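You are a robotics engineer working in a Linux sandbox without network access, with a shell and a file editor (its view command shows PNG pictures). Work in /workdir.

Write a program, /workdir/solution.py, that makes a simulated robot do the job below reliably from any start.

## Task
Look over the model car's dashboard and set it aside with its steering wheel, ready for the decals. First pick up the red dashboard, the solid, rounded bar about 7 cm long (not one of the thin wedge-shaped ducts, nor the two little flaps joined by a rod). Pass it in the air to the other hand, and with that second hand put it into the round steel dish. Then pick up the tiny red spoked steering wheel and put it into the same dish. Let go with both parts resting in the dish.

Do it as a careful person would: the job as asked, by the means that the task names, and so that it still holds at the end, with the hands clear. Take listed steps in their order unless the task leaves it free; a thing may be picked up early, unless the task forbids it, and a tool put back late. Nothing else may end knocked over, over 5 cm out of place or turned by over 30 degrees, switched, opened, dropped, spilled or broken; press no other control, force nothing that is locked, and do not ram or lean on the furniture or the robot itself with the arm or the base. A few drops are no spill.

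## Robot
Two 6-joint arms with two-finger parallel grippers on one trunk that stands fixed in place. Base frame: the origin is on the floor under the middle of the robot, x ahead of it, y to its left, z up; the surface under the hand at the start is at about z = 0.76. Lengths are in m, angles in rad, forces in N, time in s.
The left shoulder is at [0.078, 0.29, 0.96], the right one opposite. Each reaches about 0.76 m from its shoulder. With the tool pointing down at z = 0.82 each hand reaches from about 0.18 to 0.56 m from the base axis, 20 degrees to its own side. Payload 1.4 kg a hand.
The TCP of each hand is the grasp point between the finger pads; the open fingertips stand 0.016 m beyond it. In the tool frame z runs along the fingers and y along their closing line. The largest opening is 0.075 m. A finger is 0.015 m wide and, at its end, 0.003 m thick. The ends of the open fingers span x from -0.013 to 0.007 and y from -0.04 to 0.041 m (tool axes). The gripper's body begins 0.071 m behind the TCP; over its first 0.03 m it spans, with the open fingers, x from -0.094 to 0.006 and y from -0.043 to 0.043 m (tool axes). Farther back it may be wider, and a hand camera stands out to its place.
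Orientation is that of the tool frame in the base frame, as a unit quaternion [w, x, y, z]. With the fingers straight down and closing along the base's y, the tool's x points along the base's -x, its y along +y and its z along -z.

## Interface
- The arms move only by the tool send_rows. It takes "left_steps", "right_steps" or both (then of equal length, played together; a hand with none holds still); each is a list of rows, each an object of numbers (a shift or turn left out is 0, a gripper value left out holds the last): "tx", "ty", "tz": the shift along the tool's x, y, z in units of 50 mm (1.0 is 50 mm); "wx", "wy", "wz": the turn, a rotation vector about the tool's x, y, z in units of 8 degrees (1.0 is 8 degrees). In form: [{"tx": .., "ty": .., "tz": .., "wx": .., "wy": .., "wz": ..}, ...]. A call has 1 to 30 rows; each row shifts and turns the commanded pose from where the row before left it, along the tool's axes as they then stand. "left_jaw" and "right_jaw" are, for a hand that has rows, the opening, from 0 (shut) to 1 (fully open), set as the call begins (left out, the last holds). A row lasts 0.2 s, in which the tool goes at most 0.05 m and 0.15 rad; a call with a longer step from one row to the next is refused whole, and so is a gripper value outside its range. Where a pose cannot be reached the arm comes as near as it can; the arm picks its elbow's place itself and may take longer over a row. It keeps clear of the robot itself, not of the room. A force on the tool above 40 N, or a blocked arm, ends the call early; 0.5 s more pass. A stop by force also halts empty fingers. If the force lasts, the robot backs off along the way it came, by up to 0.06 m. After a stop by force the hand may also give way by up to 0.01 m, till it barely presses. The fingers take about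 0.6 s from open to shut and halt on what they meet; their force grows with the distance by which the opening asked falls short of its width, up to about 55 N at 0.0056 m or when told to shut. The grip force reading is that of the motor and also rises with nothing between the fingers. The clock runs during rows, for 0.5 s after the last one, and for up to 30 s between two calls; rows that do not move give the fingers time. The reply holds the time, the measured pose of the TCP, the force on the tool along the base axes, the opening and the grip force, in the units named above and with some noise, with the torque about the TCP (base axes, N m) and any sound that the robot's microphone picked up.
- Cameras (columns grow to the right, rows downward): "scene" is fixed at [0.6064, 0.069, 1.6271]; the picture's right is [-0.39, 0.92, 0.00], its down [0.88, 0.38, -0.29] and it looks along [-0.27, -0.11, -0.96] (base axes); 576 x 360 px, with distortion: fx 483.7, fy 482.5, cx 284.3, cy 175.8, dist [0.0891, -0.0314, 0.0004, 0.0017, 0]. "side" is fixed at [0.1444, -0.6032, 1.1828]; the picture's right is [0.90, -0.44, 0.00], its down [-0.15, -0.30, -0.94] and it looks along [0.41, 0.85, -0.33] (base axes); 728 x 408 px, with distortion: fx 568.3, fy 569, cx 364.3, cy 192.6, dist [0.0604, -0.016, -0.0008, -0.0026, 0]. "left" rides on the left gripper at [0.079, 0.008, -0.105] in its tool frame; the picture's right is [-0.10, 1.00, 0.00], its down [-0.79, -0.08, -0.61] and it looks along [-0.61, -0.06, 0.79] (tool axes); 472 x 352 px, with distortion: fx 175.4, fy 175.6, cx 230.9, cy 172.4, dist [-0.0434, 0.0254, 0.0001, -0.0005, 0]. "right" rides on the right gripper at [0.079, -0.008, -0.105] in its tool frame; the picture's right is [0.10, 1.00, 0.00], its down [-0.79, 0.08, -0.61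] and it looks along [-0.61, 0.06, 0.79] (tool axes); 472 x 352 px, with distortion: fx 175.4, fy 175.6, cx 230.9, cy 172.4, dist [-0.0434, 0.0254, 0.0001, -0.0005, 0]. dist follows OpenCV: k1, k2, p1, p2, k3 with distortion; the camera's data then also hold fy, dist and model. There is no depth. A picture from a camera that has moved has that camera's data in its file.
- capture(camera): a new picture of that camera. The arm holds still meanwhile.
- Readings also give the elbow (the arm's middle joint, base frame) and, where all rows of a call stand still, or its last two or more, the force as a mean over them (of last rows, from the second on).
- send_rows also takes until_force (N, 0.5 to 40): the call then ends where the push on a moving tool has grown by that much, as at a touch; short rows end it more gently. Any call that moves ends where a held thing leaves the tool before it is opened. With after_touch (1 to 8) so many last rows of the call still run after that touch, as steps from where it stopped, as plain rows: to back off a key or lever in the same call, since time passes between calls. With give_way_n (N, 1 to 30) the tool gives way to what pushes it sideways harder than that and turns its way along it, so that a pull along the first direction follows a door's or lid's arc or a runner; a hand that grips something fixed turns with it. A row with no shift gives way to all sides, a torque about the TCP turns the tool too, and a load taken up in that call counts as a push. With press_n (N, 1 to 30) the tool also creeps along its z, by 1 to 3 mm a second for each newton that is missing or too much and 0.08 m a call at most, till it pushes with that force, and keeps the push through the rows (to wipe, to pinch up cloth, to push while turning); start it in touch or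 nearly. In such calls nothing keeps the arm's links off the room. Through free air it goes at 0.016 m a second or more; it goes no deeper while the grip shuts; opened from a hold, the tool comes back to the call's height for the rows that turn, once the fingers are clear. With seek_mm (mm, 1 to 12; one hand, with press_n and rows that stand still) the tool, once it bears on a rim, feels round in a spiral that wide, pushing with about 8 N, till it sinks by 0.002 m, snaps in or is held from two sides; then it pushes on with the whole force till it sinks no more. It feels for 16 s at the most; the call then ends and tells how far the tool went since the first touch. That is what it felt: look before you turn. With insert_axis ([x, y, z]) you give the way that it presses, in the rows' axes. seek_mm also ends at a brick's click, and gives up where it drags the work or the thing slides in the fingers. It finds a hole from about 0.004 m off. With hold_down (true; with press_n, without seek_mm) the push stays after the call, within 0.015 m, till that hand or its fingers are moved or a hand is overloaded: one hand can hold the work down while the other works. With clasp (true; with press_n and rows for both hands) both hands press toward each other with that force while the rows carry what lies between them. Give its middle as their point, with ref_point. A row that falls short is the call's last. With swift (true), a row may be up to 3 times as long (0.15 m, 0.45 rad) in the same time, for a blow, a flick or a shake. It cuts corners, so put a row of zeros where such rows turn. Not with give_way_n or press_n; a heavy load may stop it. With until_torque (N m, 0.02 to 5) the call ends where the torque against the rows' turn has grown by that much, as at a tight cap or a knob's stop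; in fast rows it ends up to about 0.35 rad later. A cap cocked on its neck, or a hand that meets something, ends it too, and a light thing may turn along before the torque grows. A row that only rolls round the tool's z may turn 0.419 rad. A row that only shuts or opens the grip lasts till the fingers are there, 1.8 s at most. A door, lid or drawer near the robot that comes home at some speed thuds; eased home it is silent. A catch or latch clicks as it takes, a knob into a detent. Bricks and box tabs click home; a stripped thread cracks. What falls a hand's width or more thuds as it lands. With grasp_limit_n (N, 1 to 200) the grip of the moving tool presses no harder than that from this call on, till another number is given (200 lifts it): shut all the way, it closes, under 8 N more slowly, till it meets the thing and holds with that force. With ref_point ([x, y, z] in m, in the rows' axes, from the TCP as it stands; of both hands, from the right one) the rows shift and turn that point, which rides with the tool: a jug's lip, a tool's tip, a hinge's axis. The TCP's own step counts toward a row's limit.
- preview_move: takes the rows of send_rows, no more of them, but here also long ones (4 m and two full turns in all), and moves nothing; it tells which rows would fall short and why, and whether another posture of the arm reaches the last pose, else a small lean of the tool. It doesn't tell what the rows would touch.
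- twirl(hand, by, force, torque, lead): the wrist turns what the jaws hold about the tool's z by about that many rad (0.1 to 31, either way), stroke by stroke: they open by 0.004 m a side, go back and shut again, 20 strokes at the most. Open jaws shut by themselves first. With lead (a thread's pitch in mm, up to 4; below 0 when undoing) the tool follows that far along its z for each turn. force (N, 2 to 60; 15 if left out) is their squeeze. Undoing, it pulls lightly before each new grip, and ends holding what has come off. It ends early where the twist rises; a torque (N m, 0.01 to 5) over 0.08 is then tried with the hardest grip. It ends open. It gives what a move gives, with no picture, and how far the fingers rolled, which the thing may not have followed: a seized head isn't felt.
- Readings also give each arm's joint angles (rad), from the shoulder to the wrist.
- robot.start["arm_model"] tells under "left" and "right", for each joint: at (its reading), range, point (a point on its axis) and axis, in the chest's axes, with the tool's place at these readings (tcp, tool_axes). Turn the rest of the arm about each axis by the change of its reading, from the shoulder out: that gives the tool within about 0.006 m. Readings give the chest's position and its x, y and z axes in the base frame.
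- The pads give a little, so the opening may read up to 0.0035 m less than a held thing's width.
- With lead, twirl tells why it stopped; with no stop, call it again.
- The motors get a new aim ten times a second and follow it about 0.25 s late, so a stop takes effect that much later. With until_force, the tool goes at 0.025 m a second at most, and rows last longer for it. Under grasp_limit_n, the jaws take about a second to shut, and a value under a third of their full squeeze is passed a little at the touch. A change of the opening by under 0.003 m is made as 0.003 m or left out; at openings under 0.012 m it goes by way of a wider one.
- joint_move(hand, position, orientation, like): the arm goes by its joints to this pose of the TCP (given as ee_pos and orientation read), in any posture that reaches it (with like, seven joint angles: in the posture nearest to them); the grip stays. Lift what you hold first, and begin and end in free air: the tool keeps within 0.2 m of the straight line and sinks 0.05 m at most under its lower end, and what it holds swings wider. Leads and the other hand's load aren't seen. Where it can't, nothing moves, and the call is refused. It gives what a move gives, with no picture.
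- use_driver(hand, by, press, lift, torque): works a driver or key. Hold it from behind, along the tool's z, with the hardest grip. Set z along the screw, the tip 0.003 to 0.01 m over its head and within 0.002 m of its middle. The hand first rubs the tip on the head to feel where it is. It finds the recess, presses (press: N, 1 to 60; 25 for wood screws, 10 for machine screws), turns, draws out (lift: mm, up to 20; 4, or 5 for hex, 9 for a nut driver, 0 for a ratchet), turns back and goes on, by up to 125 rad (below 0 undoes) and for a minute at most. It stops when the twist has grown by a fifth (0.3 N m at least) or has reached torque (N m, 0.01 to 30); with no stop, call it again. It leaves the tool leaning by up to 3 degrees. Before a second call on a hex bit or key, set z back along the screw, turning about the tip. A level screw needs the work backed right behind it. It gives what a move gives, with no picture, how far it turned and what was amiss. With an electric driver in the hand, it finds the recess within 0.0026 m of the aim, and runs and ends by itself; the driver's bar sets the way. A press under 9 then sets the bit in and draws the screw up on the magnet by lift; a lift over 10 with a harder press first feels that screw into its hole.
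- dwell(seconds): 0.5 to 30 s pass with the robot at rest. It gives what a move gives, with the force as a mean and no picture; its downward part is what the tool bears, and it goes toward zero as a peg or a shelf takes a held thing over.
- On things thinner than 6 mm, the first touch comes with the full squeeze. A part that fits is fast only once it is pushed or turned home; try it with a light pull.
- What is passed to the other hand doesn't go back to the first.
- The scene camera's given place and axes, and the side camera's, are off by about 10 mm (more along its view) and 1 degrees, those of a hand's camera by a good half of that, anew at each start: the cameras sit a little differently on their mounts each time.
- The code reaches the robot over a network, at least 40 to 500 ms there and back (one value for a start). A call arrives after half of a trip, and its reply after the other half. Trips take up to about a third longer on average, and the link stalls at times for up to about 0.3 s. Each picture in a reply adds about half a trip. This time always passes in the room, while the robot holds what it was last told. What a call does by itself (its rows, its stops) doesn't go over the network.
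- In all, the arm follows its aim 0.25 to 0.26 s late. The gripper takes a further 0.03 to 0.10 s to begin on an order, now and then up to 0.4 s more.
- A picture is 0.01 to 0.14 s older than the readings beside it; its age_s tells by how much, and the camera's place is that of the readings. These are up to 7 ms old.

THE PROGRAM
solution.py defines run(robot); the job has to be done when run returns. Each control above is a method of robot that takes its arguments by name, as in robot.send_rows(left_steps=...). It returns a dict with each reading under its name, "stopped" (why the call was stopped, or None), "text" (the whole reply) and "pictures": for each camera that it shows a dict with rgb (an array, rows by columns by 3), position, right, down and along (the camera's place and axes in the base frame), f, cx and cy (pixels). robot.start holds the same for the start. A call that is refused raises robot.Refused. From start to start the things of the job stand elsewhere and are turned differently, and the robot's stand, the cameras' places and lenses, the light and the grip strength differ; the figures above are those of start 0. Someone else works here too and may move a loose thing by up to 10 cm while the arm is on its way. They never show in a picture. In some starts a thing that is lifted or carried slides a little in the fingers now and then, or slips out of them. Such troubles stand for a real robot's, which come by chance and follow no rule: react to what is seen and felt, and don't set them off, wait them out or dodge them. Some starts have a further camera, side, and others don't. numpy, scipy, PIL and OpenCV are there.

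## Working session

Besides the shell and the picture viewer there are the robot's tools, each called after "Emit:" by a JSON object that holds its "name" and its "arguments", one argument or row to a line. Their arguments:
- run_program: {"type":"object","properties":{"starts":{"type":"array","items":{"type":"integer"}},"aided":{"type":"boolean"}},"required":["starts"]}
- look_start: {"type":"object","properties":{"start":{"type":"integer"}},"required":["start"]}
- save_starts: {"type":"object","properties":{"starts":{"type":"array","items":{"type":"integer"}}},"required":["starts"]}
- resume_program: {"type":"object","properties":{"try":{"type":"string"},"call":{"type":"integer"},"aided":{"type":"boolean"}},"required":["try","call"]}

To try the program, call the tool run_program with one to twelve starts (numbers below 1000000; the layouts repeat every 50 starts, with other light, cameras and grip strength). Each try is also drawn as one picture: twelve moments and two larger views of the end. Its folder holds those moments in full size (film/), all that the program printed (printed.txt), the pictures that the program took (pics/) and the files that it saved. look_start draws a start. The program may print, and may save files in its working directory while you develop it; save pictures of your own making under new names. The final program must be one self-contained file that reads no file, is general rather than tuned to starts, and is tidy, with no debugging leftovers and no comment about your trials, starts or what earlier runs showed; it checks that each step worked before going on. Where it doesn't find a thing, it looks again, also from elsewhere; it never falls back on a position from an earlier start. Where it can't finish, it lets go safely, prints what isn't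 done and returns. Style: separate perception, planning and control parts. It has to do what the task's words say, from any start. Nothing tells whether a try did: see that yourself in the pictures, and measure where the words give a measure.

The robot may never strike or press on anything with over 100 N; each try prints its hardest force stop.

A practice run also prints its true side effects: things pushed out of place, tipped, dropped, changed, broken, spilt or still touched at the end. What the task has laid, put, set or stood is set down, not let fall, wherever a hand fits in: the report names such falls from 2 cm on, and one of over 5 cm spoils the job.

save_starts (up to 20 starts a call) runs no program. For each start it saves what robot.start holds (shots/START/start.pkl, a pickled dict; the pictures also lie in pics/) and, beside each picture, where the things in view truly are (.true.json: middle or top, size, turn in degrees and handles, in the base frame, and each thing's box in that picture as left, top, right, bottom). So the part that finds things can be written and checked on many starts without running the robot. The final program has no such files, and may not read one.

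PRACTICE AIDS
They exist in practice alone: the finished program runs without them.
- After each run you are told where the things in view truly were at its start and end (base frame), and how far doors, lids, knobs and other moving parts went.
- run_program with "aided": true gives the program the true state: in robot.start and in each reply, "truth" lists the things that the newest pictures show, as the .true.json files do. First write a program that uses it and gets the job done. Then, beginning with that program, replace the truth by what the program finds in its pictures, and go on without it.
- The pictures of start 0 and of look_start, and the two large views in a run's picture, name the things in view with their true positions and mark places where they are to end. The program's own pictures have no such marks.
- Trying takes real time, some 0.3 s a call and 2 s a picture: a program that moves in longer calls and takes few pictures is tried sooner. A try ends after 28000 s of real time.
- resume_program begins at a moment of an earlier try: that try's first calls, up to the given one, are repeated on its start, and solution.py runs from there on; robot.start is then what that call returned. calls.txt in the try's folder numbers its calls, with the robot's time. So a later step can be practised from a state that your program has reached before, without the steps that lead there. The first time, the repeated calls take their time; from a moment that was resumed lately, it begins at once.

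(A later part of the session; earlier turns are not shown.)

View /workdir/dev/m.png

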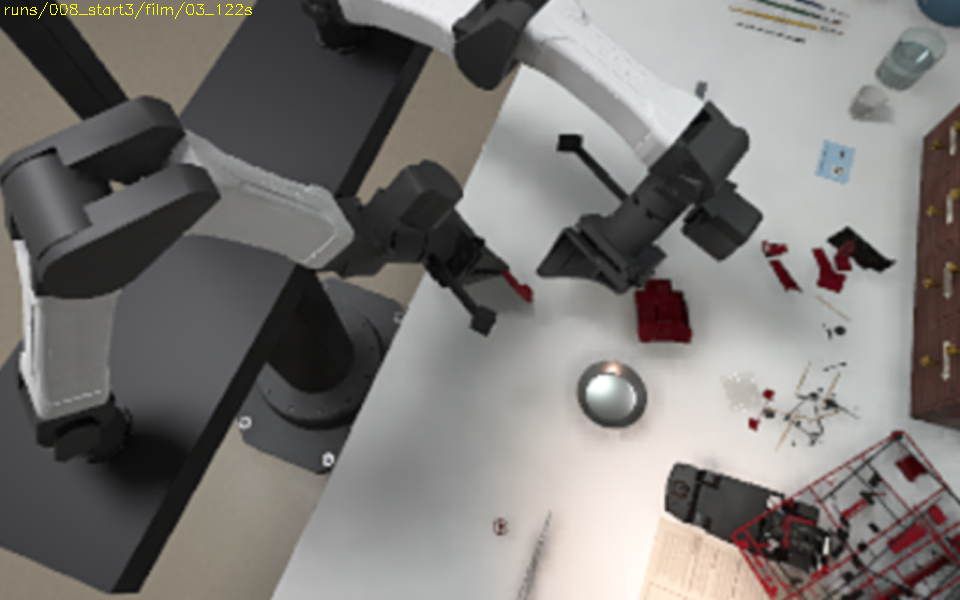

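```bash
cd /workdir && ls && wc -l src/* && cat src/1_head.py && cat src/2_perception.py
```

```text
dev
pics
runs
shots
solution.py
src
start0
  142 src/1_head.py
  436 src/2_perception.py
  253 src/3_planning.py
  389 src/4_control.py
 1220 total
"""Set a model car's dashboard and steering wheel aside in the steel dish.

One hand picks the dashboard up and passes it in the air to the other, which lays it in the
dish; the steering wheel is then laid beside it. The fixed cameras only tell roughly where
things are. Every grasp and release is aimed with the hand cameras, relative to the fingers.

Poses are 4x4 matrices; lengths are in m and angles in rad.
"""
from collections import Counter
from dataclasses import dataclass, replace

import cv2
import numpy as np
from numpy.linalg import inv, norm
from scipy import ndimage
from scipy.spatial import cKDTree
from scipy.spatial.transform import Rotation

DEG = np.pi / 180
DOWN = np.array([0.0, 0.0, -1.0])
STILL = np.eye(4)
NO_POINTS = np.zeros((0, 2))
TABLE_Z = 0.76
BENCH_MIDDLE = np.array([0.5, 0.0, TABLE_Z])
BENCH_RADIUS = 0.48
REACH = 0.72

DASHBOARD_LENGTH = 0.067
DASHBOARD_THICKNESS = 0.008
DASHBOARD_WIDTHS = np.array([11.5, 18, 18, 13, 12.5, 11.5, 7.5, 5.5]) / 1000  # hood end first
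WHEEL_RADIUS = 0.008
DISH_RADIUS = 0.042
DISH_FLOOR_RADIUS = 0.029
DISH_HEIGHT = 0.017
DISH_DEPTH = 0.0155

FULL_OPENING = 0.075
TIP_Z = 0.016
FINGER_EDGE_X = 0.006
# Sections of a finger from tip to root, in tool axes: z, x of the sloping edge, and the
# thickness at the straight and at the sloping edge.
FINGER_SECTIONS = ((TIP_Z, -0.0050, 0.0027, 0.002), (-0.0114, -0.0293, 0.0075, 0.003),
                   (-0.035, -0.0502, 0.0172, 0.005), (-0.060, -0.0940, 0.0330, 0.015))
# The outermost corners of the fingers' roots and of the hand camera.
BODY_POINTS = np.array([(x, side * y, z) for side in (-1, 1) for x, y, z in (
    (-0.110, 0.045, -0.055), (0.006, 0.045, -0.055), (0.075, 0.030, -0.090), (0.108, 0.030, -0.110))])
PINCH_Z = 0.013
# How far each joint trails its aim before friction lets it move.
JOINT_LAG = np.array([0.2, 0.6, 0.25, 0.1, 0.2, 0.25]) * DEG

HOVER = 0.06
CARRY_HEIGHT = 0.04
HANDOVER_HEIGHT = 0.06
HANDOVER_SPACING = 0.023
STANDOFFS = (0.06, 0.03)
TAKING_OPENING = 0.032
FINGER_GAP = 0.011
RELEASE_GAP = 0.009
DASHBOARD_GRIP = 20
WHEEL_GRIP = 8
STEP_LIMIT = 30
REPEAT_LIMIT = 5
# The tool orientations from which plans are chosen.
HEADINGS = np.arange(0, 360, 10) * DEG
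ROLLS = np.arange(-50, 51, 5) * DEG
PITCHES = np.arange(-35, 16, 5) * DEG
# Holds on the dashboard: the end left free (1 is the thin one), and the offset from its middle
# toward the thin end.
HOLDS = ((1, 0.0), (-1, 0.005))
# Places and headings from which the left hand looks over the bench; mirrored for the right.
LOOKOUTS = ((0.40, 0.15, -20 * DEG), (0.46, 0.02, -35 * DEG), (0.30, 0.05, -45 * DEG), (0.42, 0.32, 5 * DEG))


class Setback(Exception):
    """A step did not work; the job may try again."""


# --------------------------------------------------------------------------------------------
# Geometry
# --------------------------------------------------------------------------------------------

def pose_of(axes=np.eye(3), origin=(0, 0, 0)):
    pose = np.eye(4)
    pose[:3, :3], pose[:3, 3] = axes, origin
    return pose


def poses_of(rotations):
    poses = np.tile(np.eye(4), (len(rotations), 1, 1))
    poses[:, :3, :3] = rotations.as_matrix()
    return poses


def shift(x=0.0, y=0.0, z=0.0):
    return pose_of(origin=(x, y, z))


def turn(x=0.0, y=0.0, z=0.0):
    return pose_of(cv2.Rodrigues(np.array([x, y, z], float))[0])


def rotation_vector(pose):
    return Rotation.from_matrix(pose[..., :3, :3]).as_rotvec()


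def close_to(pose, other, distance, angle):
    """Whether two poses agree, heights aside."""
    return norm((pose - other)[:2, 3]) < distance and norm(rotation_vector(inv(pose) @ other)) < angle


def apply(pose, points):
    """Transform points by one pose or by a stack of poses."""
    return np.asarray(points) @ np.swapaxes(pose[..., :3, :3], -1, -2) + (
        pose[..., None, :3, 3] if pose.ndim > 2 else pose[:3, 3])


def unit(vectors):
    return vectors / (norm(vectors, axis=-1, keepdims=True) + 1e-12)


def grid(*axes):
    return np.stack(np.meshgrid(*axes, indexing="ij"), -1)


def circle(radius, count):
    bearings = np.linspace(0, 2 * np.pi, count, endpoint=False)
    return radius * np.column_stack([np.cos(bearings), np.sin(bearings), np.zeros(count)])


def finger_sections(opening):
    """Corners of both fingers, indexed by finger, section and corner."""
    finger = np.array([[(FINGER_EDGE_X, 0, z), (FINGER_EDGE_X, straight, z), (x, sloping, z), (x, 0, z)]
                       for z, x, straight, sloping in FINGER_SECTIONS]) + (0, opening / 2, 0)
    return np.stack([finger, finger * (1, -1, 1)])


def fingertip_points(opening):
    """Points along the edges of the last few centimetres of both fingers."""
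    sections = finger_sections(opening)
    return np.linspace(sections[:, 0], sections[:, 1], 8).reshape(-1, 3)


# --------------------------------------------------------------------------------------------
# Perception
# --------------------------------------------------------------------------------------------

def redness(rgb):
    """About 0 on grey and on warm light, and 0.3 to 1 on the red plastic."""
    logs = np.log(rgb.astype(np.float32) + 20)
    bright = logs.sum(2) >= np.percentile(logs.sum(2), 60)
    logs -= np.median(logs[bright] - logs[bright].mean(1, keepdims=True), 0)
    return logs[..., 0] - logs[..., 1] - np.maximum(logs[..., 1] - logs[..., 2], 0)


def sample(image, pixels, outside=0.0):
    return ndimage.map_coordinates(image, [pixels[..., 1], pixels[..., 0]], output=np.float32,
                                   order=1, cval=outside)


def grow(mask, cells):
    size = 2 * int(round(cells)) + 1
    return cv2.dilate(mask.astype(np.uint8), cv2.getStructuringElement(cv2.MORPH_ELLIPSE, (size, size))) > 0


class View:
    """A picture with its camera's lens and pose."""

    def __init__(self, picture):
        rgb = np.asarray(picture["rgb"])
        axes = np.column_stack([picture[name] for name in ("right", "down", "along")])
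        self.pose = pose_of(Rotation.from_matrix(axes).as_matrix(), picture["position"])
        self.focal = np.array([picture["f"], picture.get("fy", picture["f"])])
        self.middle = np.array([picture["cx"], picture["cy"]])
        self.field = 1.25 * norm(self.middle / self.focal)
        self.distortion = picture.get("dist", np.zeros(5))
        self.red = redness(rgb)
        self.light = cv2.GaussianBlur(rgb[..., 1].astype(np.float32), (0, 0), 0.6)
        self.tone = np.log(self.light + 20)
        self.detail = self.tone - cv2.GaussianBlur(self.tone, (0, 0), 3)
        self.hidden = np.zeros(self.red.shape, bool)

    def lens(self, points):
        """Pixels of points given in the camera's frame; those out of view land beyond the border."""
        k1, k2, p1, p2, k3 = self.distortion
        depth = np.maximum(points[..., 2], norm(points[..., :2], axis=-1) / self.field + 1e-9)
        x, y = points[..., 0] / depth, points[..., 1] / depth
        r2 = x * x + y * y
        radial = 1 + r2 * (k1 + r2 * (k2 + r2 * k3))
        bent = np.stack([x * radial + 2 * p1 * x * y + p2 * (r2 + 2 * x * x),
                         y * radial + 2 * p2 * x * y + p1 * (r2 + 2 * y * y)], -1)
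        return bent * self.focal + self.middle

    def project(self, points):
        return self.lens(apply(inv(self.pose), points))

    def mask_of(self, solids):
        """Silhouette of convex solids whose corners are given in the camera's frame."""
        mask = np.zeros(self.red.shape, np.uint8)
        for corners in solids:
            cv2.fillConvexPoly(mask, cv2.convexHull(np.round(self.lens(corners)).astype(np.int32)), 1)
        return mask > 0

    def hide(self, points):
        """Mark what a convex solid hides."""
        self.hidden |= self.mask_of([apply(inv(self.pose), points)])

    def ride_on(self, tool, mount, opening):
        """Place a hand camera by its calibrated mount and mark what its own gripper hides."""
        body = grid([-0.094, 0.008], [-0.055, 0.055], [-0.058, -0.110]).reshape(-1, 3)
        self.pose = tool @ mount
        self.hidden = self.mask_of(apply(inv(mount), [*finger_solids(opening), body]))
        self.hidden[-25:] = True
        return self


class Chart:
    """A view redrawn on a level plane around a point, so that things can be measured on it."""

    def __init__(self, view, centre, z, radius, step):
        offsets = np.arange(-radius, radius, step)
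        points = grid(centre[0] + offsets, centre[1] + offsets, [z])[:, :, 0]
        pixels = view.project(points)
        self.step = step
        self.xy = points[..., :2]
        self.seen = sample(view.hidden, pixels, outside=1.0) < 0.5
        self.red = sample(view.red, pixels) * self.seen
        self.light = sample(view.light, pixels)

    def smooth(self, image, size):
        return cv2.GaussianBlur(image.astype(np.float32), (0, 0), size / self.step)

    def ring(self, inner, outer):
        """Kernel that averages over a ring, and the bearing of each of its cells."""
        reach = int(np.ceil(outer / self.step))
        x, y = np.mgrid[-reach:reach + 1, -reach:reach + 1] * self.step
        kernel = (np.hypot(x, y) >= inner) & (np.hypot(x, y) <= outer)
        return kernel / kernel.sum(), np.arctan2(y, x)

    def ring_mean(self, image, inner, outer):
        return cv2.filter2D(image.astype(np.float32), -1, self.ring(inner, outer)[0],
                            borderType=cv2.BORDER_CONSTANT)

    def slopes(self):
        """Relative change of brightness per mm, along x and y."""
        usable = ~grow(~self.seen, 0.004 / self.step)
        return np.array(np.gradient(np.log(self.smooth(self.light, 0.0008) + 20))) * usable * 0.001 / self.step

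    def clutter(self):
        """Points on the outlines of whatever lies on the table; soft shadows have none."""
        return self.xy[(norm(self.slopes(), axis=0) > 0.05) | (self.red > 0.3)]


@dataclass
class Outline:
    """Points on a dark model's outline in one view; `place` maps parameters to the model's pose in the camera."""
    view: View
    place: callable
    points: np.ndarray
    normals: np.ndarray
    faintest, plainest = 0.06, 0.7

    def pixels(self, parameters):
        return self.view.lens(apply(self.place(parameters), self.points))

    def rise(self, pixels, span):
        """How much brighter the picture is outside the outline than inside."""
        return sample(self.view.tone, pixels + span * self.normals) - sample(self.view.tone, pixels - span * self.normals)

    def contrast(self, candidates):
        """How plainly the picture shows the outline, for each set of parameters."""
        pixels = self.view.lens(apply(np.array([self.place(c) for c in candidates]), self.points))
        return np.clip(self.rise(pixels, 2), -self.plainest, self.plainest).sum(1)

    def edges(self, parameters, reach):
        """The strongest edge across the outline near each point, and whether there is one."""
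        steps = np.arange(-reach, reach + 0.01, 0.25)
        lines = self.pixels(parameters) + steps[:, None, None] * self.normals
        rise = ndimage.gaussian_filter1d(self.rise(lines, 0.75), 1.5, axis=0, mode="nearest")
        best = rise.argmax(0)
        return lines[best, np.arange(len(best))], (rise.max(0) > self.faintest) & (best > 0) & (best < len(steps) - 1)


class ShinyOutline(Outline):
    """The outline of bright metal: a sharp step in brightness either way, unlike a shadow's."""
    faintest, plainest = 0.04, 0.15

    def rise(self, pixels, span):
        return np.abs(sample(self.view.detail, pixels + span * self.normals) - sample(self.view.detail, pixels - span * self.normals))


def fit_outlines(outlines_at, start, spread, reaches=(5, 4, 3, 2, 2, 2)):
    """Fit parameters, expected within `spread` of zero, so that outlines lie on the pictures' edges.

    Returns them with the share of outline points that found their edge.
    """
    parameters, spread = np.array(start, float), np.array(spread)
    for reach in reaches:
        outlines = outlines_at(parameters)
        edges, found = zip(*(outline.edges(parameters, reach) for outline in outlines))
        found = np.concatenate(found)
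        if found.sum() < 12:
            return parameters, 0.0

        def gaps(values):
            return np.concatenate([((outline.pixels(values) - edge) * outline.normals).sum(1)
                                   for outline, edge in zip(outlines, edges)])

        for _ in range(4):
            gap = gaps(parameters)
            slope = np.column_stack([(gaps(parameters + 1e-5 * d) - gap) / 1e-5 for d in np.eye(len(spread))])
            weight = found / (1 + (4 * gap / reach) ** 2) / 0.4 ** 2
            parameters = parameters - np.linalg.solve(slope.T * weight @ slope + np.diag(spread ** -2),
                                                      slope.T @ (weight * gap) + parameters / spread ** 2)
    return parameters, np.mean(found & (np.abs(gaps(parameters)) < 0.4 * reach))


def search_outlines(outlines_at, candidates, spread):
    """Fit outlines from a few of the most promising sets of parameters, and give the best fit."""
    contrast = sum(outline.contrast(candidates) for outline in outlines_at(0 * candidates[0]))
    fits = [fit_outlines(outlines_at, candidates[i], spread) for i in np.argsort(-contrast)[[0, 3, 9]]]
    return max(fits, key=lambda fit: fit[1])


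def nudge(parameters):
    return shift(*parameters[:3]) @ turn(*parameters[3:])


def finger_solids(opening):
    """Both fingers as convex pieces."""
    sections = finger_sections(opening)
    return np.concatenate([sections[:, :-1], sections[:, 1:]], 2).reshape(-1, 8, 3)


def finger_outline(view, place, parameters, opening):
    """The visible outline of a pair of fingers, without their roots."""
    solids = finger_solids(opening)
    in_camera = apply(place(parameters), solids)
    points, normals = [np.zeros((0, 3))], [np.zeros((0, 2))]
    for corners, pixels in zip(solids, view.lens(in_camera)):
        hull = cv2.convexHull(pixels.astype(np.float32), returnPoints=False).ravel()
        for a, b in zip(hull, np.roll(hull, -1)):
            count = int(round(norm(pixels[b] - pixels[a]) / 2.5))
            normal = unit((pixels[b] - pixels[a])[::-1] * (1, -1))
            points.append(corners[a] + np.outer((np.arange(count) + 0.5) / max(count, 1), corners[b] - corners[a]))
            normals.append(np.tile(normal * np.sign(normal @ (pixels[a] - pixels.mean(0))), (count, 1)))
    points, normals = np.vstack(points), np.vstack(normals)
    beyond = view.lens(apply(place(parameters), points)) + 2 * normals
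    covered = view.mask_of(in_camera) | grow(view.hidden, 3) | grow(view.red > 0.25, 2)
    keep = (sample(covered, beyond, outside=1.0) < 0.2) & (points[:, 2] > -0.034) & (points[:, 0] > -0.031)
    return Outline(view, place, points[keep], normals[keep])


def fit_fingers(outlines_at, search, spread):
    """Search shifts of up to `search` for the fingers, then fit shift and turn closely."""
    offsets = np.arange(-search, search + 1e-6, 0.003)
    parameters, quality = search_outlines(outlines_at, grid(*[offsets] * 3, [0], [0], [0]).reshape(-1, 6), spread)
    return nudge(parameters), quality


def calibrate_mount(mount, shots):
    """Correct a hand camera's pose on its tool from (view, opening) shots of its own fingers."""
    def place(parameters):
        return inv(mount @ nudge(parameters))

    correction, quality = fit_fingers(
        lambda parameters: [finger_outline(view, place, parameters, opening) for view, opening in shots],
        search=0.018, spread=[0.006] * 3 + [0.5 * DEG] * 3)
    return mount @ correction, quality


def locate_other_hand(view, tool, opening, other_view, other_tool, other_opening):
    """Where the other tool truly is as reckoned from this one, each camera seeing the other's fingers."""
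    def other_in_camera(parameters):
        return inv(view.pose) @ other_tool @ nudge(parameters)

    def this_in_other_camera(parameters):
        return inv(other_view.pose) @ other_tool @ inv(other_tool @ nudge(parameters)) @ tool

    correction, quality = fit_fingers(
        lambda parameters: [finger_outline(view, other_in_camera, parameters, other_opening),
                            finger_outline(other_view, this_in_other_camera, parameters, opening)],
        search=0.027, spread=[0.015] * 3 + [5 * DEG] * 3)
    return other_tool @ correction if quality > 0.55 else None


class RedPart:
    """A red patch on a chart, measured along its long axis, which points to the thinner end."""

    def __init__(self, points, step, whole=True):
        axis = np.linalg.eigh(np.cov(points.T))[1][:, 1]
        along = (points - points.mean(0)) @ axis
        self.axis = axis if along.max() > -along.min() else -axis
        self.across = self.axis[::-1] * (-1, 1)
        self.centre = points.mean(0) + axis * (along.max() + along.min()) / 2
        self.length = np.ptp(along) + step
        self.area = len(points) * step ** 2
        self.points, self.step, self.whole = points, step, whole

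    def section(self, offset):
        """Middle and width of the stretch that a fingertip covers at this offset from the centre."""
        local = (self.points - self.centre) @ np.column_stack([self.axis, self.across])
        away = np.abs(local[:, 0] - offset)
        low, high = np.percentile(local[away <= away.min() + 0.005, 1], [1, 99])
        return self.centre + offset * self.axis + (low + high) / 2 * self.across, high - low + self.step

    def dashboard_misfit(self):
        """Around 1 for the dashboard's size and taper, far more for other shapes."""
        counts = np.histogram(self.points @ self.axis, len(DASHBOARD_WIDTHS))[0]
        widths = counts * self.step ** 2 / (self.length / len(counts))
        filled = self.area / (cv2.contourArea(cv2.convexHull(self.points.astype(np.float32))) + 1e-9)
        return (((self.length - DASHBOARD_LENGTH - 0.001) / 0.004) ** 2
                + np.mean(((widths - DASHBOARD_WIDTHS - 0.001) / 0.0025) ** 2) + (max(0, 0.8 - filled) / 0.06) ** 2)


def red_parts(chart):
    """The red patches on a chart, including stretches that are pale with glare."""
    threshold = np.clip(0.45 * ndimage.maximum_filter(chart.red, int(0.007 / chart.step)), 0.09, 0.22)
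    mask = ~grow(~grow(chart.red > threshold, 0.001 / chart.step), 0.001 / chart.step)
    labels, _ = ndimage.label(ndimage.binary_fill_holes(mask))
    border = grow(~chart.seen, 0.0015 / chart.step)
    border[[0, -1]] = border[:, [0, -1]] = True
    parts = []
    for label, window in enumerate(ndimage.find_objects(labels), 1):
        cells = labels[window] == label
        if cells.sum() * chart.step ** 2 > 40e-6 and chart.red[window][cells].max() > 0.25:
            parts.append(RedPart(chart.xy[window][cells], chart.step, not border[window][cells].any()))
    return parts


def find_dashboards(view, centre, radius, step):
    """Red parts shaped like the dashboard, the likeliest first."""
    parts = red_parts(Chart(view, centre, centre[2] + 0.005, radius, step))
    return sorted((part for part in parts if part.dashboard_misfit() < 9), key=RedPart.dashboard_misfit)


def find_wheels(view, centre, radius, step):
    """Lone, round, openwork red spots of the steering wheel's size, the likeliest first."""
    chart = Chart(view, centre, centre[2] + 0.003, radius, step)
    inside, around = (0, WHEEL_RADIUS + 0.0005), (WHEEL_RADIUS + 0.003, WHEEL_RADIUS + 0.006)
    red = chart.ring_mean(np.minimum(chart.red, 0.5), *inside) - chart.ring_mean(np.minimum(chart.red, 0.5), *around)
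    peaks = (red > 0.04) & (red == ndimage.maximum_filter(red, int(0.02 / step)))
    rim = (chart.ring_mean(chart.light, WHEEL_RADIUS + 0.0005, WHEEL_RADIUS + 0.0025)
           - chart.ring_mean(chart.light, WHEEL_RADIUS - 0.002, WHEEL_RADIUS))
    found = []
    for row, column in np.argwhere(peaks):
        reach = int(0.003 / step)
        window = np.s_[max(row - reach, 0):row + reach + 1, max(column - reach, 0):column + reach + 1]
        middle = np.append(chart.xy[window].reshape(-1, 2)[rim[window].argmax()], centre[2] + 0.003)
        rings = middle + np.array([0.3, 0.6, 0.9, 1.6])[:, None, None] * circle(WHEEL_RADIUS, 24)
        light, colour = (sample(image, view.project(rings)) for image in (view.light, view.red))
        light = light / (np.median(light[3]) + 1)
        openwork = 0.4 < light[1].mean() < 0.92 and np.percentile(light[1], 85) > 0.55
        lone = np.mean((colour[3] < 0.12) & (light[3] > 0.75)) > 0.7
        if openwork and lone and np.mean(light[2] < 0.92) > 0.85 and np.median(colour[3]) < 0.1:
            wheel = RedPart(rings[:3, :, :2].reshape(-1, 2), step)
            wheel.length = 2 * WHEEL_RADIUS
            found.append((light[2].std() + light[3].std() - min(red[row, column], 0.1), wheel))
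    return [wheel for _, wheel in sorted(found, key=lambda entry: entry[0])]


@dataclass
class Dish:
    """The steel dish, by the middle of its rim."""
    rim: np.ndarray

    @property
    def centre(self):
        return self.rim[:2]


def fit_dish(view, rim):
    """Fit the dish's rim near a point, allowing for a tilt of the camera; also give the share of it that shows."""
    covered = grow(view.hidden | (view.red > 0.3), 2)
    edge = circle(DISH_RADIUS, 90)
    sight = unit(rim - view.pose[:3, 3])
    level = unit(np.cross(sight, DOWN))

    def middle(parameters):
        return rim + np.append(parameters[:2], 0) + parameters[2] * sight

    def place(parameters):
        tilt = parameters[3] * level + parameters[4] * np.cross(level, DOWN)
        return inv(view.pose) @ shift(*middle(parameters)) @ turn(*tilt)

    def outlines_at(parameters):
        pixels = view.lens(apply(place(parameters), edge))
        normals = unit((np.roll(pixels, 1, 0) - np.roll(pixels, -1, 0))[:, ::-1] * (1, -1))
        keep = sample(covered, pixels, outside=1.0) < 0.5
        return [ShinyOutline(view, place, edge[keep], normals[keep])]

    offsets = np.arange(-0.0125, 0.013, 0.0025)
    candidates = grid(offsets, offsets, np.arange(-0.024, 0.025, 0.008), [-4 * DEG, 0, 4 * DEG], [0])
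    parameters, quality = search_outlines(outlines_at, candidates.reshape(-1, 5), [0.02, 0.02, 0.005, 2 * DEG, 2 * DEG])
    return Dish(middle(parameters)), quality * min(len(outlines_at(parameters)[0].points) / 55, 1)


def find_dishes(view, centre, radius, step):
    """Round, dark-walled things of the dish's size, the likeliest first."""
    chart = Chart(view, centre, centre[2] + DISH_HEIGHT, radius, step)
    usable = ~grow(~chart.seen | (chart.red > 0.3), 0.004 / step)
    slopes = chart.slopes() * usable
    slopes *= norm(slopes, axis=0) / (norm(slopes, axis=0) ** 2 + 0.02 ** 2)
    band = DISH_RADIUS - 0.002, DISH_RADIUS + 0.002
    kernel, bearing = chart.ring(*band)
    outward = sum(cv2.filter2D(slope.astype(np.float32), -1, kernel * wave(bearing), borderType=cv2.BORDER_CONSTANT)
                  for slope, wave in zip(slopes, (np.cos, np.sin)))
    outward /= np.maximum(chart.ring_mean(usable, *band), 0.5)
    peaks = (outward > 0.45) & (outward == ndimage.maximum_filter(outward, int(0.06 / step)))
    rims = [np.append(xy, centre[2] + DISH_HEIGHT) for xy in chart.xy[peaks]]
    ratings = outward[peaks] * [fit_dish(view, rim)[1] for rim in rims]
    return [Dish(rims[i]) for i in np.argsort(-ratings) if ratings[i] > 0.45]


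def locate_dish(view, dish):
    """The dish as seen from close by, also if it has been moved a little. None if it is not there."""
    guesses = [dish] + find_dishes(view, dish.rim - (0, 0, DISH_HEIGHT), 0.17, 0.001)
    found, quality = max((fit_dish(view, guess.rim) for guess in guesses),
                         key=lambda fit: fit[1] - norm(fit[0].centre - dish.centre))
    return found if quality > 0.6 else None


@dataclass
class Contents:
    """What lies in the dish: its red points, reckoned from the dish's middle, and which parts they are."""
    points: np.ndarray
    dashboard: bool = False
    wheel: bool = False


def survey_dish(view, dish):
    """The long red thing in the dish is the dashboard; red on the floor well off its line is the wheel."""
    chart = Chart(view, dish.centre, dish.rim[2] - 0.008, DISH_RADIUS + 0.03, 0.0005)
    offsets = chart.xy - dish.centre
    inside = norm(offsets, axis=-1) < DISH_RADIUS
    red = chart.red > np.clip(0.6 * np.percentile(chart.red[inside], 95), 0.18, 0.38)  # steel mirrors red faintly
    labels, _ = ndimage.label(red)
    areas = np.bincount(labels[inside], minlength=2)[1:] * chart.step ** 2
    if areas.max() < 40e-6:
        return Contents(NO_POINTS)
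    points, bar = offsets[red & inside], RedPart(offsets[labels == areas.argmax() + 1], chart.step)
    if bar.length < 0.6 * DASHBOARD_LENGTH:
        return Contents(points)
    line = np.median([bar.section(offset)[0] @ bar.across for offset in np.linspace(-0.028, 0.028, 9)])
    beside = (np.abs(points @ bar.across - line) > 0.012) & (norm(points, axis=1) < DISH_FLOOR_RADIUS + 0.004)
    return Contents(points, norm(bar.centre) < 0.018, beside.sum() * chart.step ** 2 > 35e-6)


def clutter_around(view, part, table):
    """Outline points of the other things near a part."""
    points = Chart(view, part.centre, table + 0.003, 0.08, 0.001).clutter()
    return points[cKDTree(part.points).query(points)[0] > 0.005]


def measure_held_bar(tool, views):
    """The held dashboard's pose in the tool's frame and its width where the second hand is to take it.

    Its free end is the space beside the fingers that both views show as red. None if that is unclear.
    """
    step = 0.001
    space = grid(np.arange(0.008, 0.070, step), np.arange(-0.022, 0.022, step), np.arange(-0.035, 0.055, step))
    red = np.array([sample(view.red, view.project(apply(tool, space))) for view in views])
    labels, _ = ndimage.label((red.min(0) > 0.08) & (red.max(0) > 0.2))  # one face may be pale with glare
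    at_fingers = np.bincount(labels[:10].ravel(), minlength=2)[1:]
    if at_fingers.max() < 40:
        return None
    points = space[labels == at_fingers.argmax() + 1]
    spine = np.array([points[points[:, 0] == x].mean(0) for x in np.unique(points[:, 0])])
    axis = np.linalg.eigh(np.cov(np.vstack([spine, [(0, 0, PINCH_Z)] * 4]).T))[1][:, 2]
    axis *= np.sign(axis[0])
    under = unit(np.cross(axis, (0, 1, 0)))
    frame = pose_of(np.column_stack([axis, np.cross(under, axis), under]), (0, 0, PINCH_Z))
    local = apply(inv(frame), points)
    away = np.abs(local[:, 0] - HANDOVER_SPACING)
    low, high = np.percentile(local[away <= away.min() + 0.005], [1, 99], axis=0)
    centre = np.append(local[:, 0].max() - DASHBOARD_LENGTH / 2, (low + high)[1:] / 2)
    plausible = np.all(np.abs(centre) < (0.02, 0.008, 0.01)) and np.all((high - low)[1:] < (0.026, 0.02))
    return (frame @ shift(*centre), high[1] - low[1] + step) if plausible else None
```

```bash
cd /workdir && cat src/3_planning.py
```

```text
# --------------------------------------------------------------------------------------------
# Planning
# --------------------------------------------------------------------------------------------

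class Arm:
    """An arm's kinematics, for many poses at once."""

    def __init__(self, readings, side):
        model = {name: np.array(value) for name, value in readings["arm_model"][side].items()}
        chest = pose_of(np.transpose(readings["chest axes"]), readings["chest position"])
        moving = np.ptp(model["range"], axis=1) > 0
        self.home, self.limits = model["at"][moving], model["range"][moving]
        self.points = apply(chest, model["point"][moving])
        self.axes = unit(model["axis"][moving] @ chest[:3, :3].T)
        self.tool = chest @ pose_of(Rotation.from_matrix(model["tool_axes"].T).as_matrix(), model["tcp"])
        upper_arm, forearm = unit(np.diff(self.points[1:4], axis=0))
        self.limits[2, 0] = self.home[2] - np.arccos(upper_arm @ forearm) + 20 * DEG

    def distance(self, thing):
        return norm(thing.centre - self.points[0, :2])

    def forward(self, angles):
        """Tool poses for rows of joint angles, and their Jacobians."""
        chain, axes, points = np.eye(4)[None], [], []
        for axis, point, angle in zip(self.axes, self.points, (angles - self.home).T):
            chain = chain @ shift(*point) @ poses_of(Rotation.from_rotvec(np.outer(angle, axis))) @ shift(*-point)
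            axes.append(chain[:, :3, :3] @ axis)
            points.append(chain[:, :3, :3] @ point + chain[:, :3, 3])
        poses = chain @ self.tool
        jacobians = np.concatenate([np.cross(axes, poses[:, :3, 3] - points), axes], 2)
        return poses, jacobians.transpose(1, 2, 0)

    def solve(self, poses):
        """Joint angles for tool poses, and the least angle left to a joint's limit (below 0: out of reach)."""
        angles = np.tile(self.home, (len(poses), 1))
        weights = np.repeat([1, 0.1], 3)
        for _ in range(22):
            reached, jacobians = self.forward(angles)
            error = weights * np.hstack([(poses - reached)[:, :3, 3], rotation_vector(poses @ inv(reached))])
            jacobians = weights[:, None] * jacobians
            transposed = jacobians.transpose(0, 2, 1)
            change = np.linalg.solve(transposed @ jacobians + 2e-5 * np.eye(6), transposed @ error[..., None])[..., 0]
            angles = np.clip(angles + np.clip(change, -0.3, 0.3), *self.limits.T)
        margin = np.minimum(angles - self.limits[:, 0], self.limits[:, 1] - angles).min(1)
        return angles, np.where(norm(error, axis=1) < 5e-4, margin, -1)

    def strain(self, poses):
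        """A cost that grows as a joint nears its limit."""
        margin = self.solve(poses)[1]
        return np.where(margin > 2 * DEG, (np.maximum(22 * DEG - margin, 0) / (6 * DEG)) ** 2, np.inf)

    def path(self, start, goal):
        """Joint angles from start to goal along a straight line, easing in and out."""
        ends = self.solve(np.array([start, goal]))[0]
        size = max(norm((goal - start)[:3, 3]) / 0.022, norm(ends[1] - ends[0]) / 0.085)
        share = (1 - np.cos(np.linspace(0, np.pi, int(size + 2 * size ** 0.5) + 3)))[:, None] / 2
        poses = self.forward(ends[0] + share * (ends[1] - ends[0]))[0]
        poses[:, :3, 3] = start[:3, 3] + share * (goal - start)[:3, 3]
        return self.solve(poses)[0]


@dataclass
class Load:
    """A held part as a box in the tool's frame. Its x runs along the part, its z toward the underside."""
    pose: np.ndarray
    size: tuple

    def corners(self, margin):
        return apply(self.pose, grid(*[(-1, 1)] * 3).reshape(-1, 3) * (np.array(self.size) / 2 + margin))

    def points(self):
        """Points along the box's edges, drawn in toward its ends as the parts are."""
        points = grid(np.linspace(-1, 1, 9), [-1, 1], [-1, 1]).reshape(-1, 3)
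        points[:, 1:] *= 1 - 0.6 * points[:, :1] ** 4
        return apply(self.pose, points * self.size / 2)


@dataclass
class Grasp:
    """A tool pose with the open fingertips on the table, either side of a part."""
    pose: np.ndarray
    opening: float
    load: Load
    cost: float
    spot: np.ndarray
    offset: float

    def moved_to(self, part, table):
        """The same grasp on the part as it is now seen."""
        spot = np.append(part.section(self.offset)[0], table)
        return replace(self, pose=shift(*(spot - self.spot)) @ self.pose, spot=spot)


def cheapest(costs, further_costs, batch=250):
    """Index and total of the cheapest option; `further_costs` is only asked about those that may still win."""
    best, lowest = None, np.inf
    for indices in np.array_split(np.argsort(costs), len(costs) // batch + 1):
        if costs[indices[0]] >= lowest:
            break
        totals = costs[indices] + further_costs(indices)
        if totals.min() < lowest:
            best, lowest = indices[totals.argmin()], totals.min()
    return best, lowest


def leanings(headings, rolls, pitches):
    """Tool orientations with the fingers down: x along a heading, rolled about x, then pitched about y."""
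    angles = grid(headings, rolls, pitches).reshape(-1, 3)
    return poses_of(Rotation.from_euler("ZXY", angles + (0, np.pi, 0))), angles.T


def turning_cost(poses, present):
    """A small cost that keeps a plan from flipping between equally good orientations."""
    return np.minimum(norm(rotation_vector(poses @ inv(present)), axis=1) / (15 * DEG), 1.0)


def reach_cost(arm, poses):
    return np.maximum(arm.strain(poses), arm.strain(shift(z=HOVER) @ poses))


def best_grasp(arm, present, poses, pitches, costs, spot, end, offset, size, clutter):
    """Stand each orientation on the table around a spot, and take the cheapest that is clear and in reach."""
    opening = size[1] + 2 * FINGER_GAP
    pinches = np.outer(np.clip(-0.012 * pitches, -0.002, 0.0035), (1, 0, 0)) + (0, 0, PINCH_Z)  # near the lower corner
    poses[:, :3, 3] = spot - np.einsum("nij,nj->ni", poses[:, :3, :3], pinches)
    poses[:, 2, 3] += spot[2] - apply(poses, fingertip_points(opening))[..., 2].min(1)
    costs = np.where(apply(poses, BODY_POINTS)[..., 2].min(1) > spot[2] + 0.028, costs, np.inf)
    tree = cKDTree(clutter)

    def further_costs(indices):
        points = apply(poses[indices], fingertip_points(opening))
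        gaps = np.where(points[..., 2] < spot[2] + 0.024, tree.query(points[..., :2])[0], np.inf).min(1)
        return (np.maximum(0.007 - gaps, 0) / 0.003) ** 2 + reach_cost(arm, poses[indices])

    best, cost = cheapest(costs + turning_cost(poses, present), further_costs)
    if best is None:
        return None
    load = Load(shift(*pinches[best]) @ turn(y=-pitches[best]) @ shift(x=-end * offset), size)
    return Grasp(poses[best], opening, load, cost, spot, offset)


def plan_dashboard_grasp(arm, present, part, table, clutter):
    """Grasp the dashboard across its width, leaving one end free. None if it is out of reach."""
    grasps = []
    for end, offset in HOLDS:
        middle, width = part.section(offset)
        heading = np.arctan2(*(end * part.axis)[::-1])
        poses, (headings, rolls, pitches) = leanings(heading + np.arange(-24, 25, 8) * DEG, np.arange(-32, 33, 4) * DEG,
                                                     PITCHES)
        costs = ((headings - heading) / (10 * DEG)) ** 2 + (rolls / (7 * DEG)) ** 2 + (pitches / (20 * DEG)) ** 2
        grasps.append(best_grasp(arm, present, poses, pitches, costs, np.append(middle, table), end, offset,
                                 (DASHBOARD_LENGTH, width, DASHBOARD_THICKNESS), clutter))
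    return min(filter(None, grasps), key=lambda grasp: grasp.cost, default=None)


def plan_wheel_grasp(arm, present, part, table, clutter):
    """Grasp the steering wheel across its rim with both fingertips equally low. None if it is out of reach."""
    poses, (_, rolls, pitches) = leanings(HEADINGS, np.arange(-6, 7, 3) * DEG,
                                          PITCHES)
    costs = (rolls / (2 * DEG)) ** 2 + (pitches / (10 * DEG)) ** 2
    return best_grasp(arm, present, poses, pitches, costs, np.append(part.centre, table), 1, 0.0,
                      (2 * WHEEL_RADIUS, 2 * WHEEL_RADIUS, 0.003), clutter)


def taking_pose(load, side):
    """The second tool's pose in the first one's frame: facing it along the bar, a quarter turn round."""
    axis, centre = load.pose[:3, 0], load.pose[:3, 3]
    along = ((0, 0, PINCH_Z) - centre) @ axis + HANDOVER_SPACING + 0.012 * max(axis[2], 0)
    along = min(along, load.size[0] / 2 - 0.007)
    depth = TIP_Z - 0.002 - load.size[1] / 2
    return load.pose @ shift(x=along) @ turn(x=-side * np.pi / 2) @ turn(z=np.pi) @ shift(z=-depth)


def plan_handover(giver, taker, load):
    """The first tool's pose for the handover, and the side from which the second comes.

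    The bar is held level over the table, and each tool leans toward its own shoulder.
    """
    places = grid([0.41, 0.44], [-0.04, 0.0, 0.04], [TABLE_Z + HANDOVER_HEIGHT]).reshape(-1, 3)
    bars, (_, rolls, _) = leanings(HEADINGS, np.array([-55, -45, -35, 35, 45, 55]) * DEG, [0])
    toward_giver = bars[:, 1, 2] * np.sign(taker.points[0, 1]) > 0.3
    bars, rolls = bars[toward_giver], np.tile(rolls[toward_giver], len(places))
    giving = np.concatenate([shift(*place) @ bars for place in places]) @ inv(load.pose)
    taking = np.where(rolls[:, None, None] > 0, giving @ taking_pose(load, 1), giving @ taking_pose(load, -1))
    margins = np.min([giver.solve(giving)[1] + 8 * DEG, taker.solve(taking)[1],
                      taker.solve(taking @ shift(z=-STANDOFFS[0]))[1]], 0)
    best = np.argmax(margins - 0.3 * np.abs(np.abs(rolls) - 45 * DEG))
    if margins[best] < 0:
        raise Setback("no pose for the handover is in reach")
    return giving[best], np.sign(rolls[best])


def dish_surface(dish, contents, points):
    """Height of the table, the dish or what lies in it, under each point."""
    floor = dish.rim[2] - DISH_DEPTH
    heights = np.interp(norm(points[..., :2] - dish.centre, axis=-1),
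                        [DISH_FLOOR_RADIUS, DISH_RADIUS, DISH_RADIUS + 0.005, DISH_RADIUS + 0.008],
                        [floor, dish.rim[2], dish.rim[2], floor])
    covered = cKDTree(dish.centre + contents.points).query(points[..., :2], distance_upper_bound=0.002)[0] < 1
    return np.where(covered, dish.rim[2] + 0.003, heights)


def free_spots(contents):
    """The middle of an empty dish, else the roomiest spot on either side of what lies in it."""
    if len(contents.points) == 0:
        return [np.zeros(2)]
    offsets = np.arange(-DISH_FLOOR_RADIUS, DISH_FLOOR_RADIUS, 0.001)
    spots = grid(offsets, offsets).reshape(-1, 2)
    room = np.minimum(cKDTree(contents.points).query(spots)[0], DISH_FLOOR_RADIUS + 0.003 - norm(spots, axis=1))
    first = spots[room.argmax()]
    return [first, spots[np.where(norm(spots - first, axis=1) > 0.032, room, -1).argmax()]]


def plan_release(arm, present, load, opening, dish, contents):
    """The tool pose that brings a held part lowest in the dish, right way up and with room to open."""
    turned, (_, rolls, pitches) = leanings(HEADINGS, ROLLS, PITCHES)
    outline = np.vstack([load.points(), fingertip_points(opening)[::3]])
    underside = (turned @ load.pose)[:, 2, 2]
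    poses, costs = [], []
    for spot in free_spots(contents):
        options = turned.copy()
        options[:, :3, 3] = dish.rim + np.append(spot, -DISH_DEPTH) - (turned @ load.pose)[:, :3, 3]
        points = apply(options, outline)
        height = (dish_surface(dish, contents, points) - points[..., 2]).max(1)
        options[:, 2, 3] += height
        cost = (height / 0.005) ** 2 + (rolls / (40 * DEG)) ** 2 + (pitches / (40 * DEG)) ** 2 + 3 * underside
        poses.append(options)
        costs.append(np.where(apply(options, BODY_POINTS)[..., 2].min(1) > dish.rim[2] + 0.012, cost, np.inf))
    poses = np.concatenate(poses)
    best, cost = cheapest(np.concatenate(costs) + turning_cost(poses, present), lambda i: reach_cost(arm, poses[i]))
    return (None if best is None else poses[best]), cost



def relay_cost(giver, taker, part, dish):
    """How awkward it is for one arm to pick the dashboard up and the other to lay it in the dish."""
    grasp = plan_dashboard_grasp(giver, giver.tool, part, TABLE_Z, NO_POINTS)
    if grasp is None:
        return np.inf
    load = Load(inv(taking_pose(grasp.load, np.sign(giver.points[0, 1]))) @ grasp.load.pose, grasp.load.size)
    return grasp.cost + plan_release(taker, taker.tool, load, 0.015, dish, Contents(NO_POINTS))[1]


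def plan_inspection(arm, present, mount, dish):
    """A tool pose from which the hand camera looks steeply into the dish."""
    poses = shift(*dish.rim) @ leanings(HEADINGS, ROLLS, PITCHES)[0] @ shift(z=-0.08)
    slant = np.arccos(unit(dish.rim - (poses @ mount)[:, :3, 3]) @ DOWN)
    swing = norm(rotation_vector(poses @ inv(present)), axis=1)
    best, _ = cheapest((slant / (15 * DEG)) ** 2 + swing / (60 * DEG), lambda i: arm.strain(poses[i]))
    if best is None:
        raise Setback("the dish is out of reach")
    return poses[best]
```

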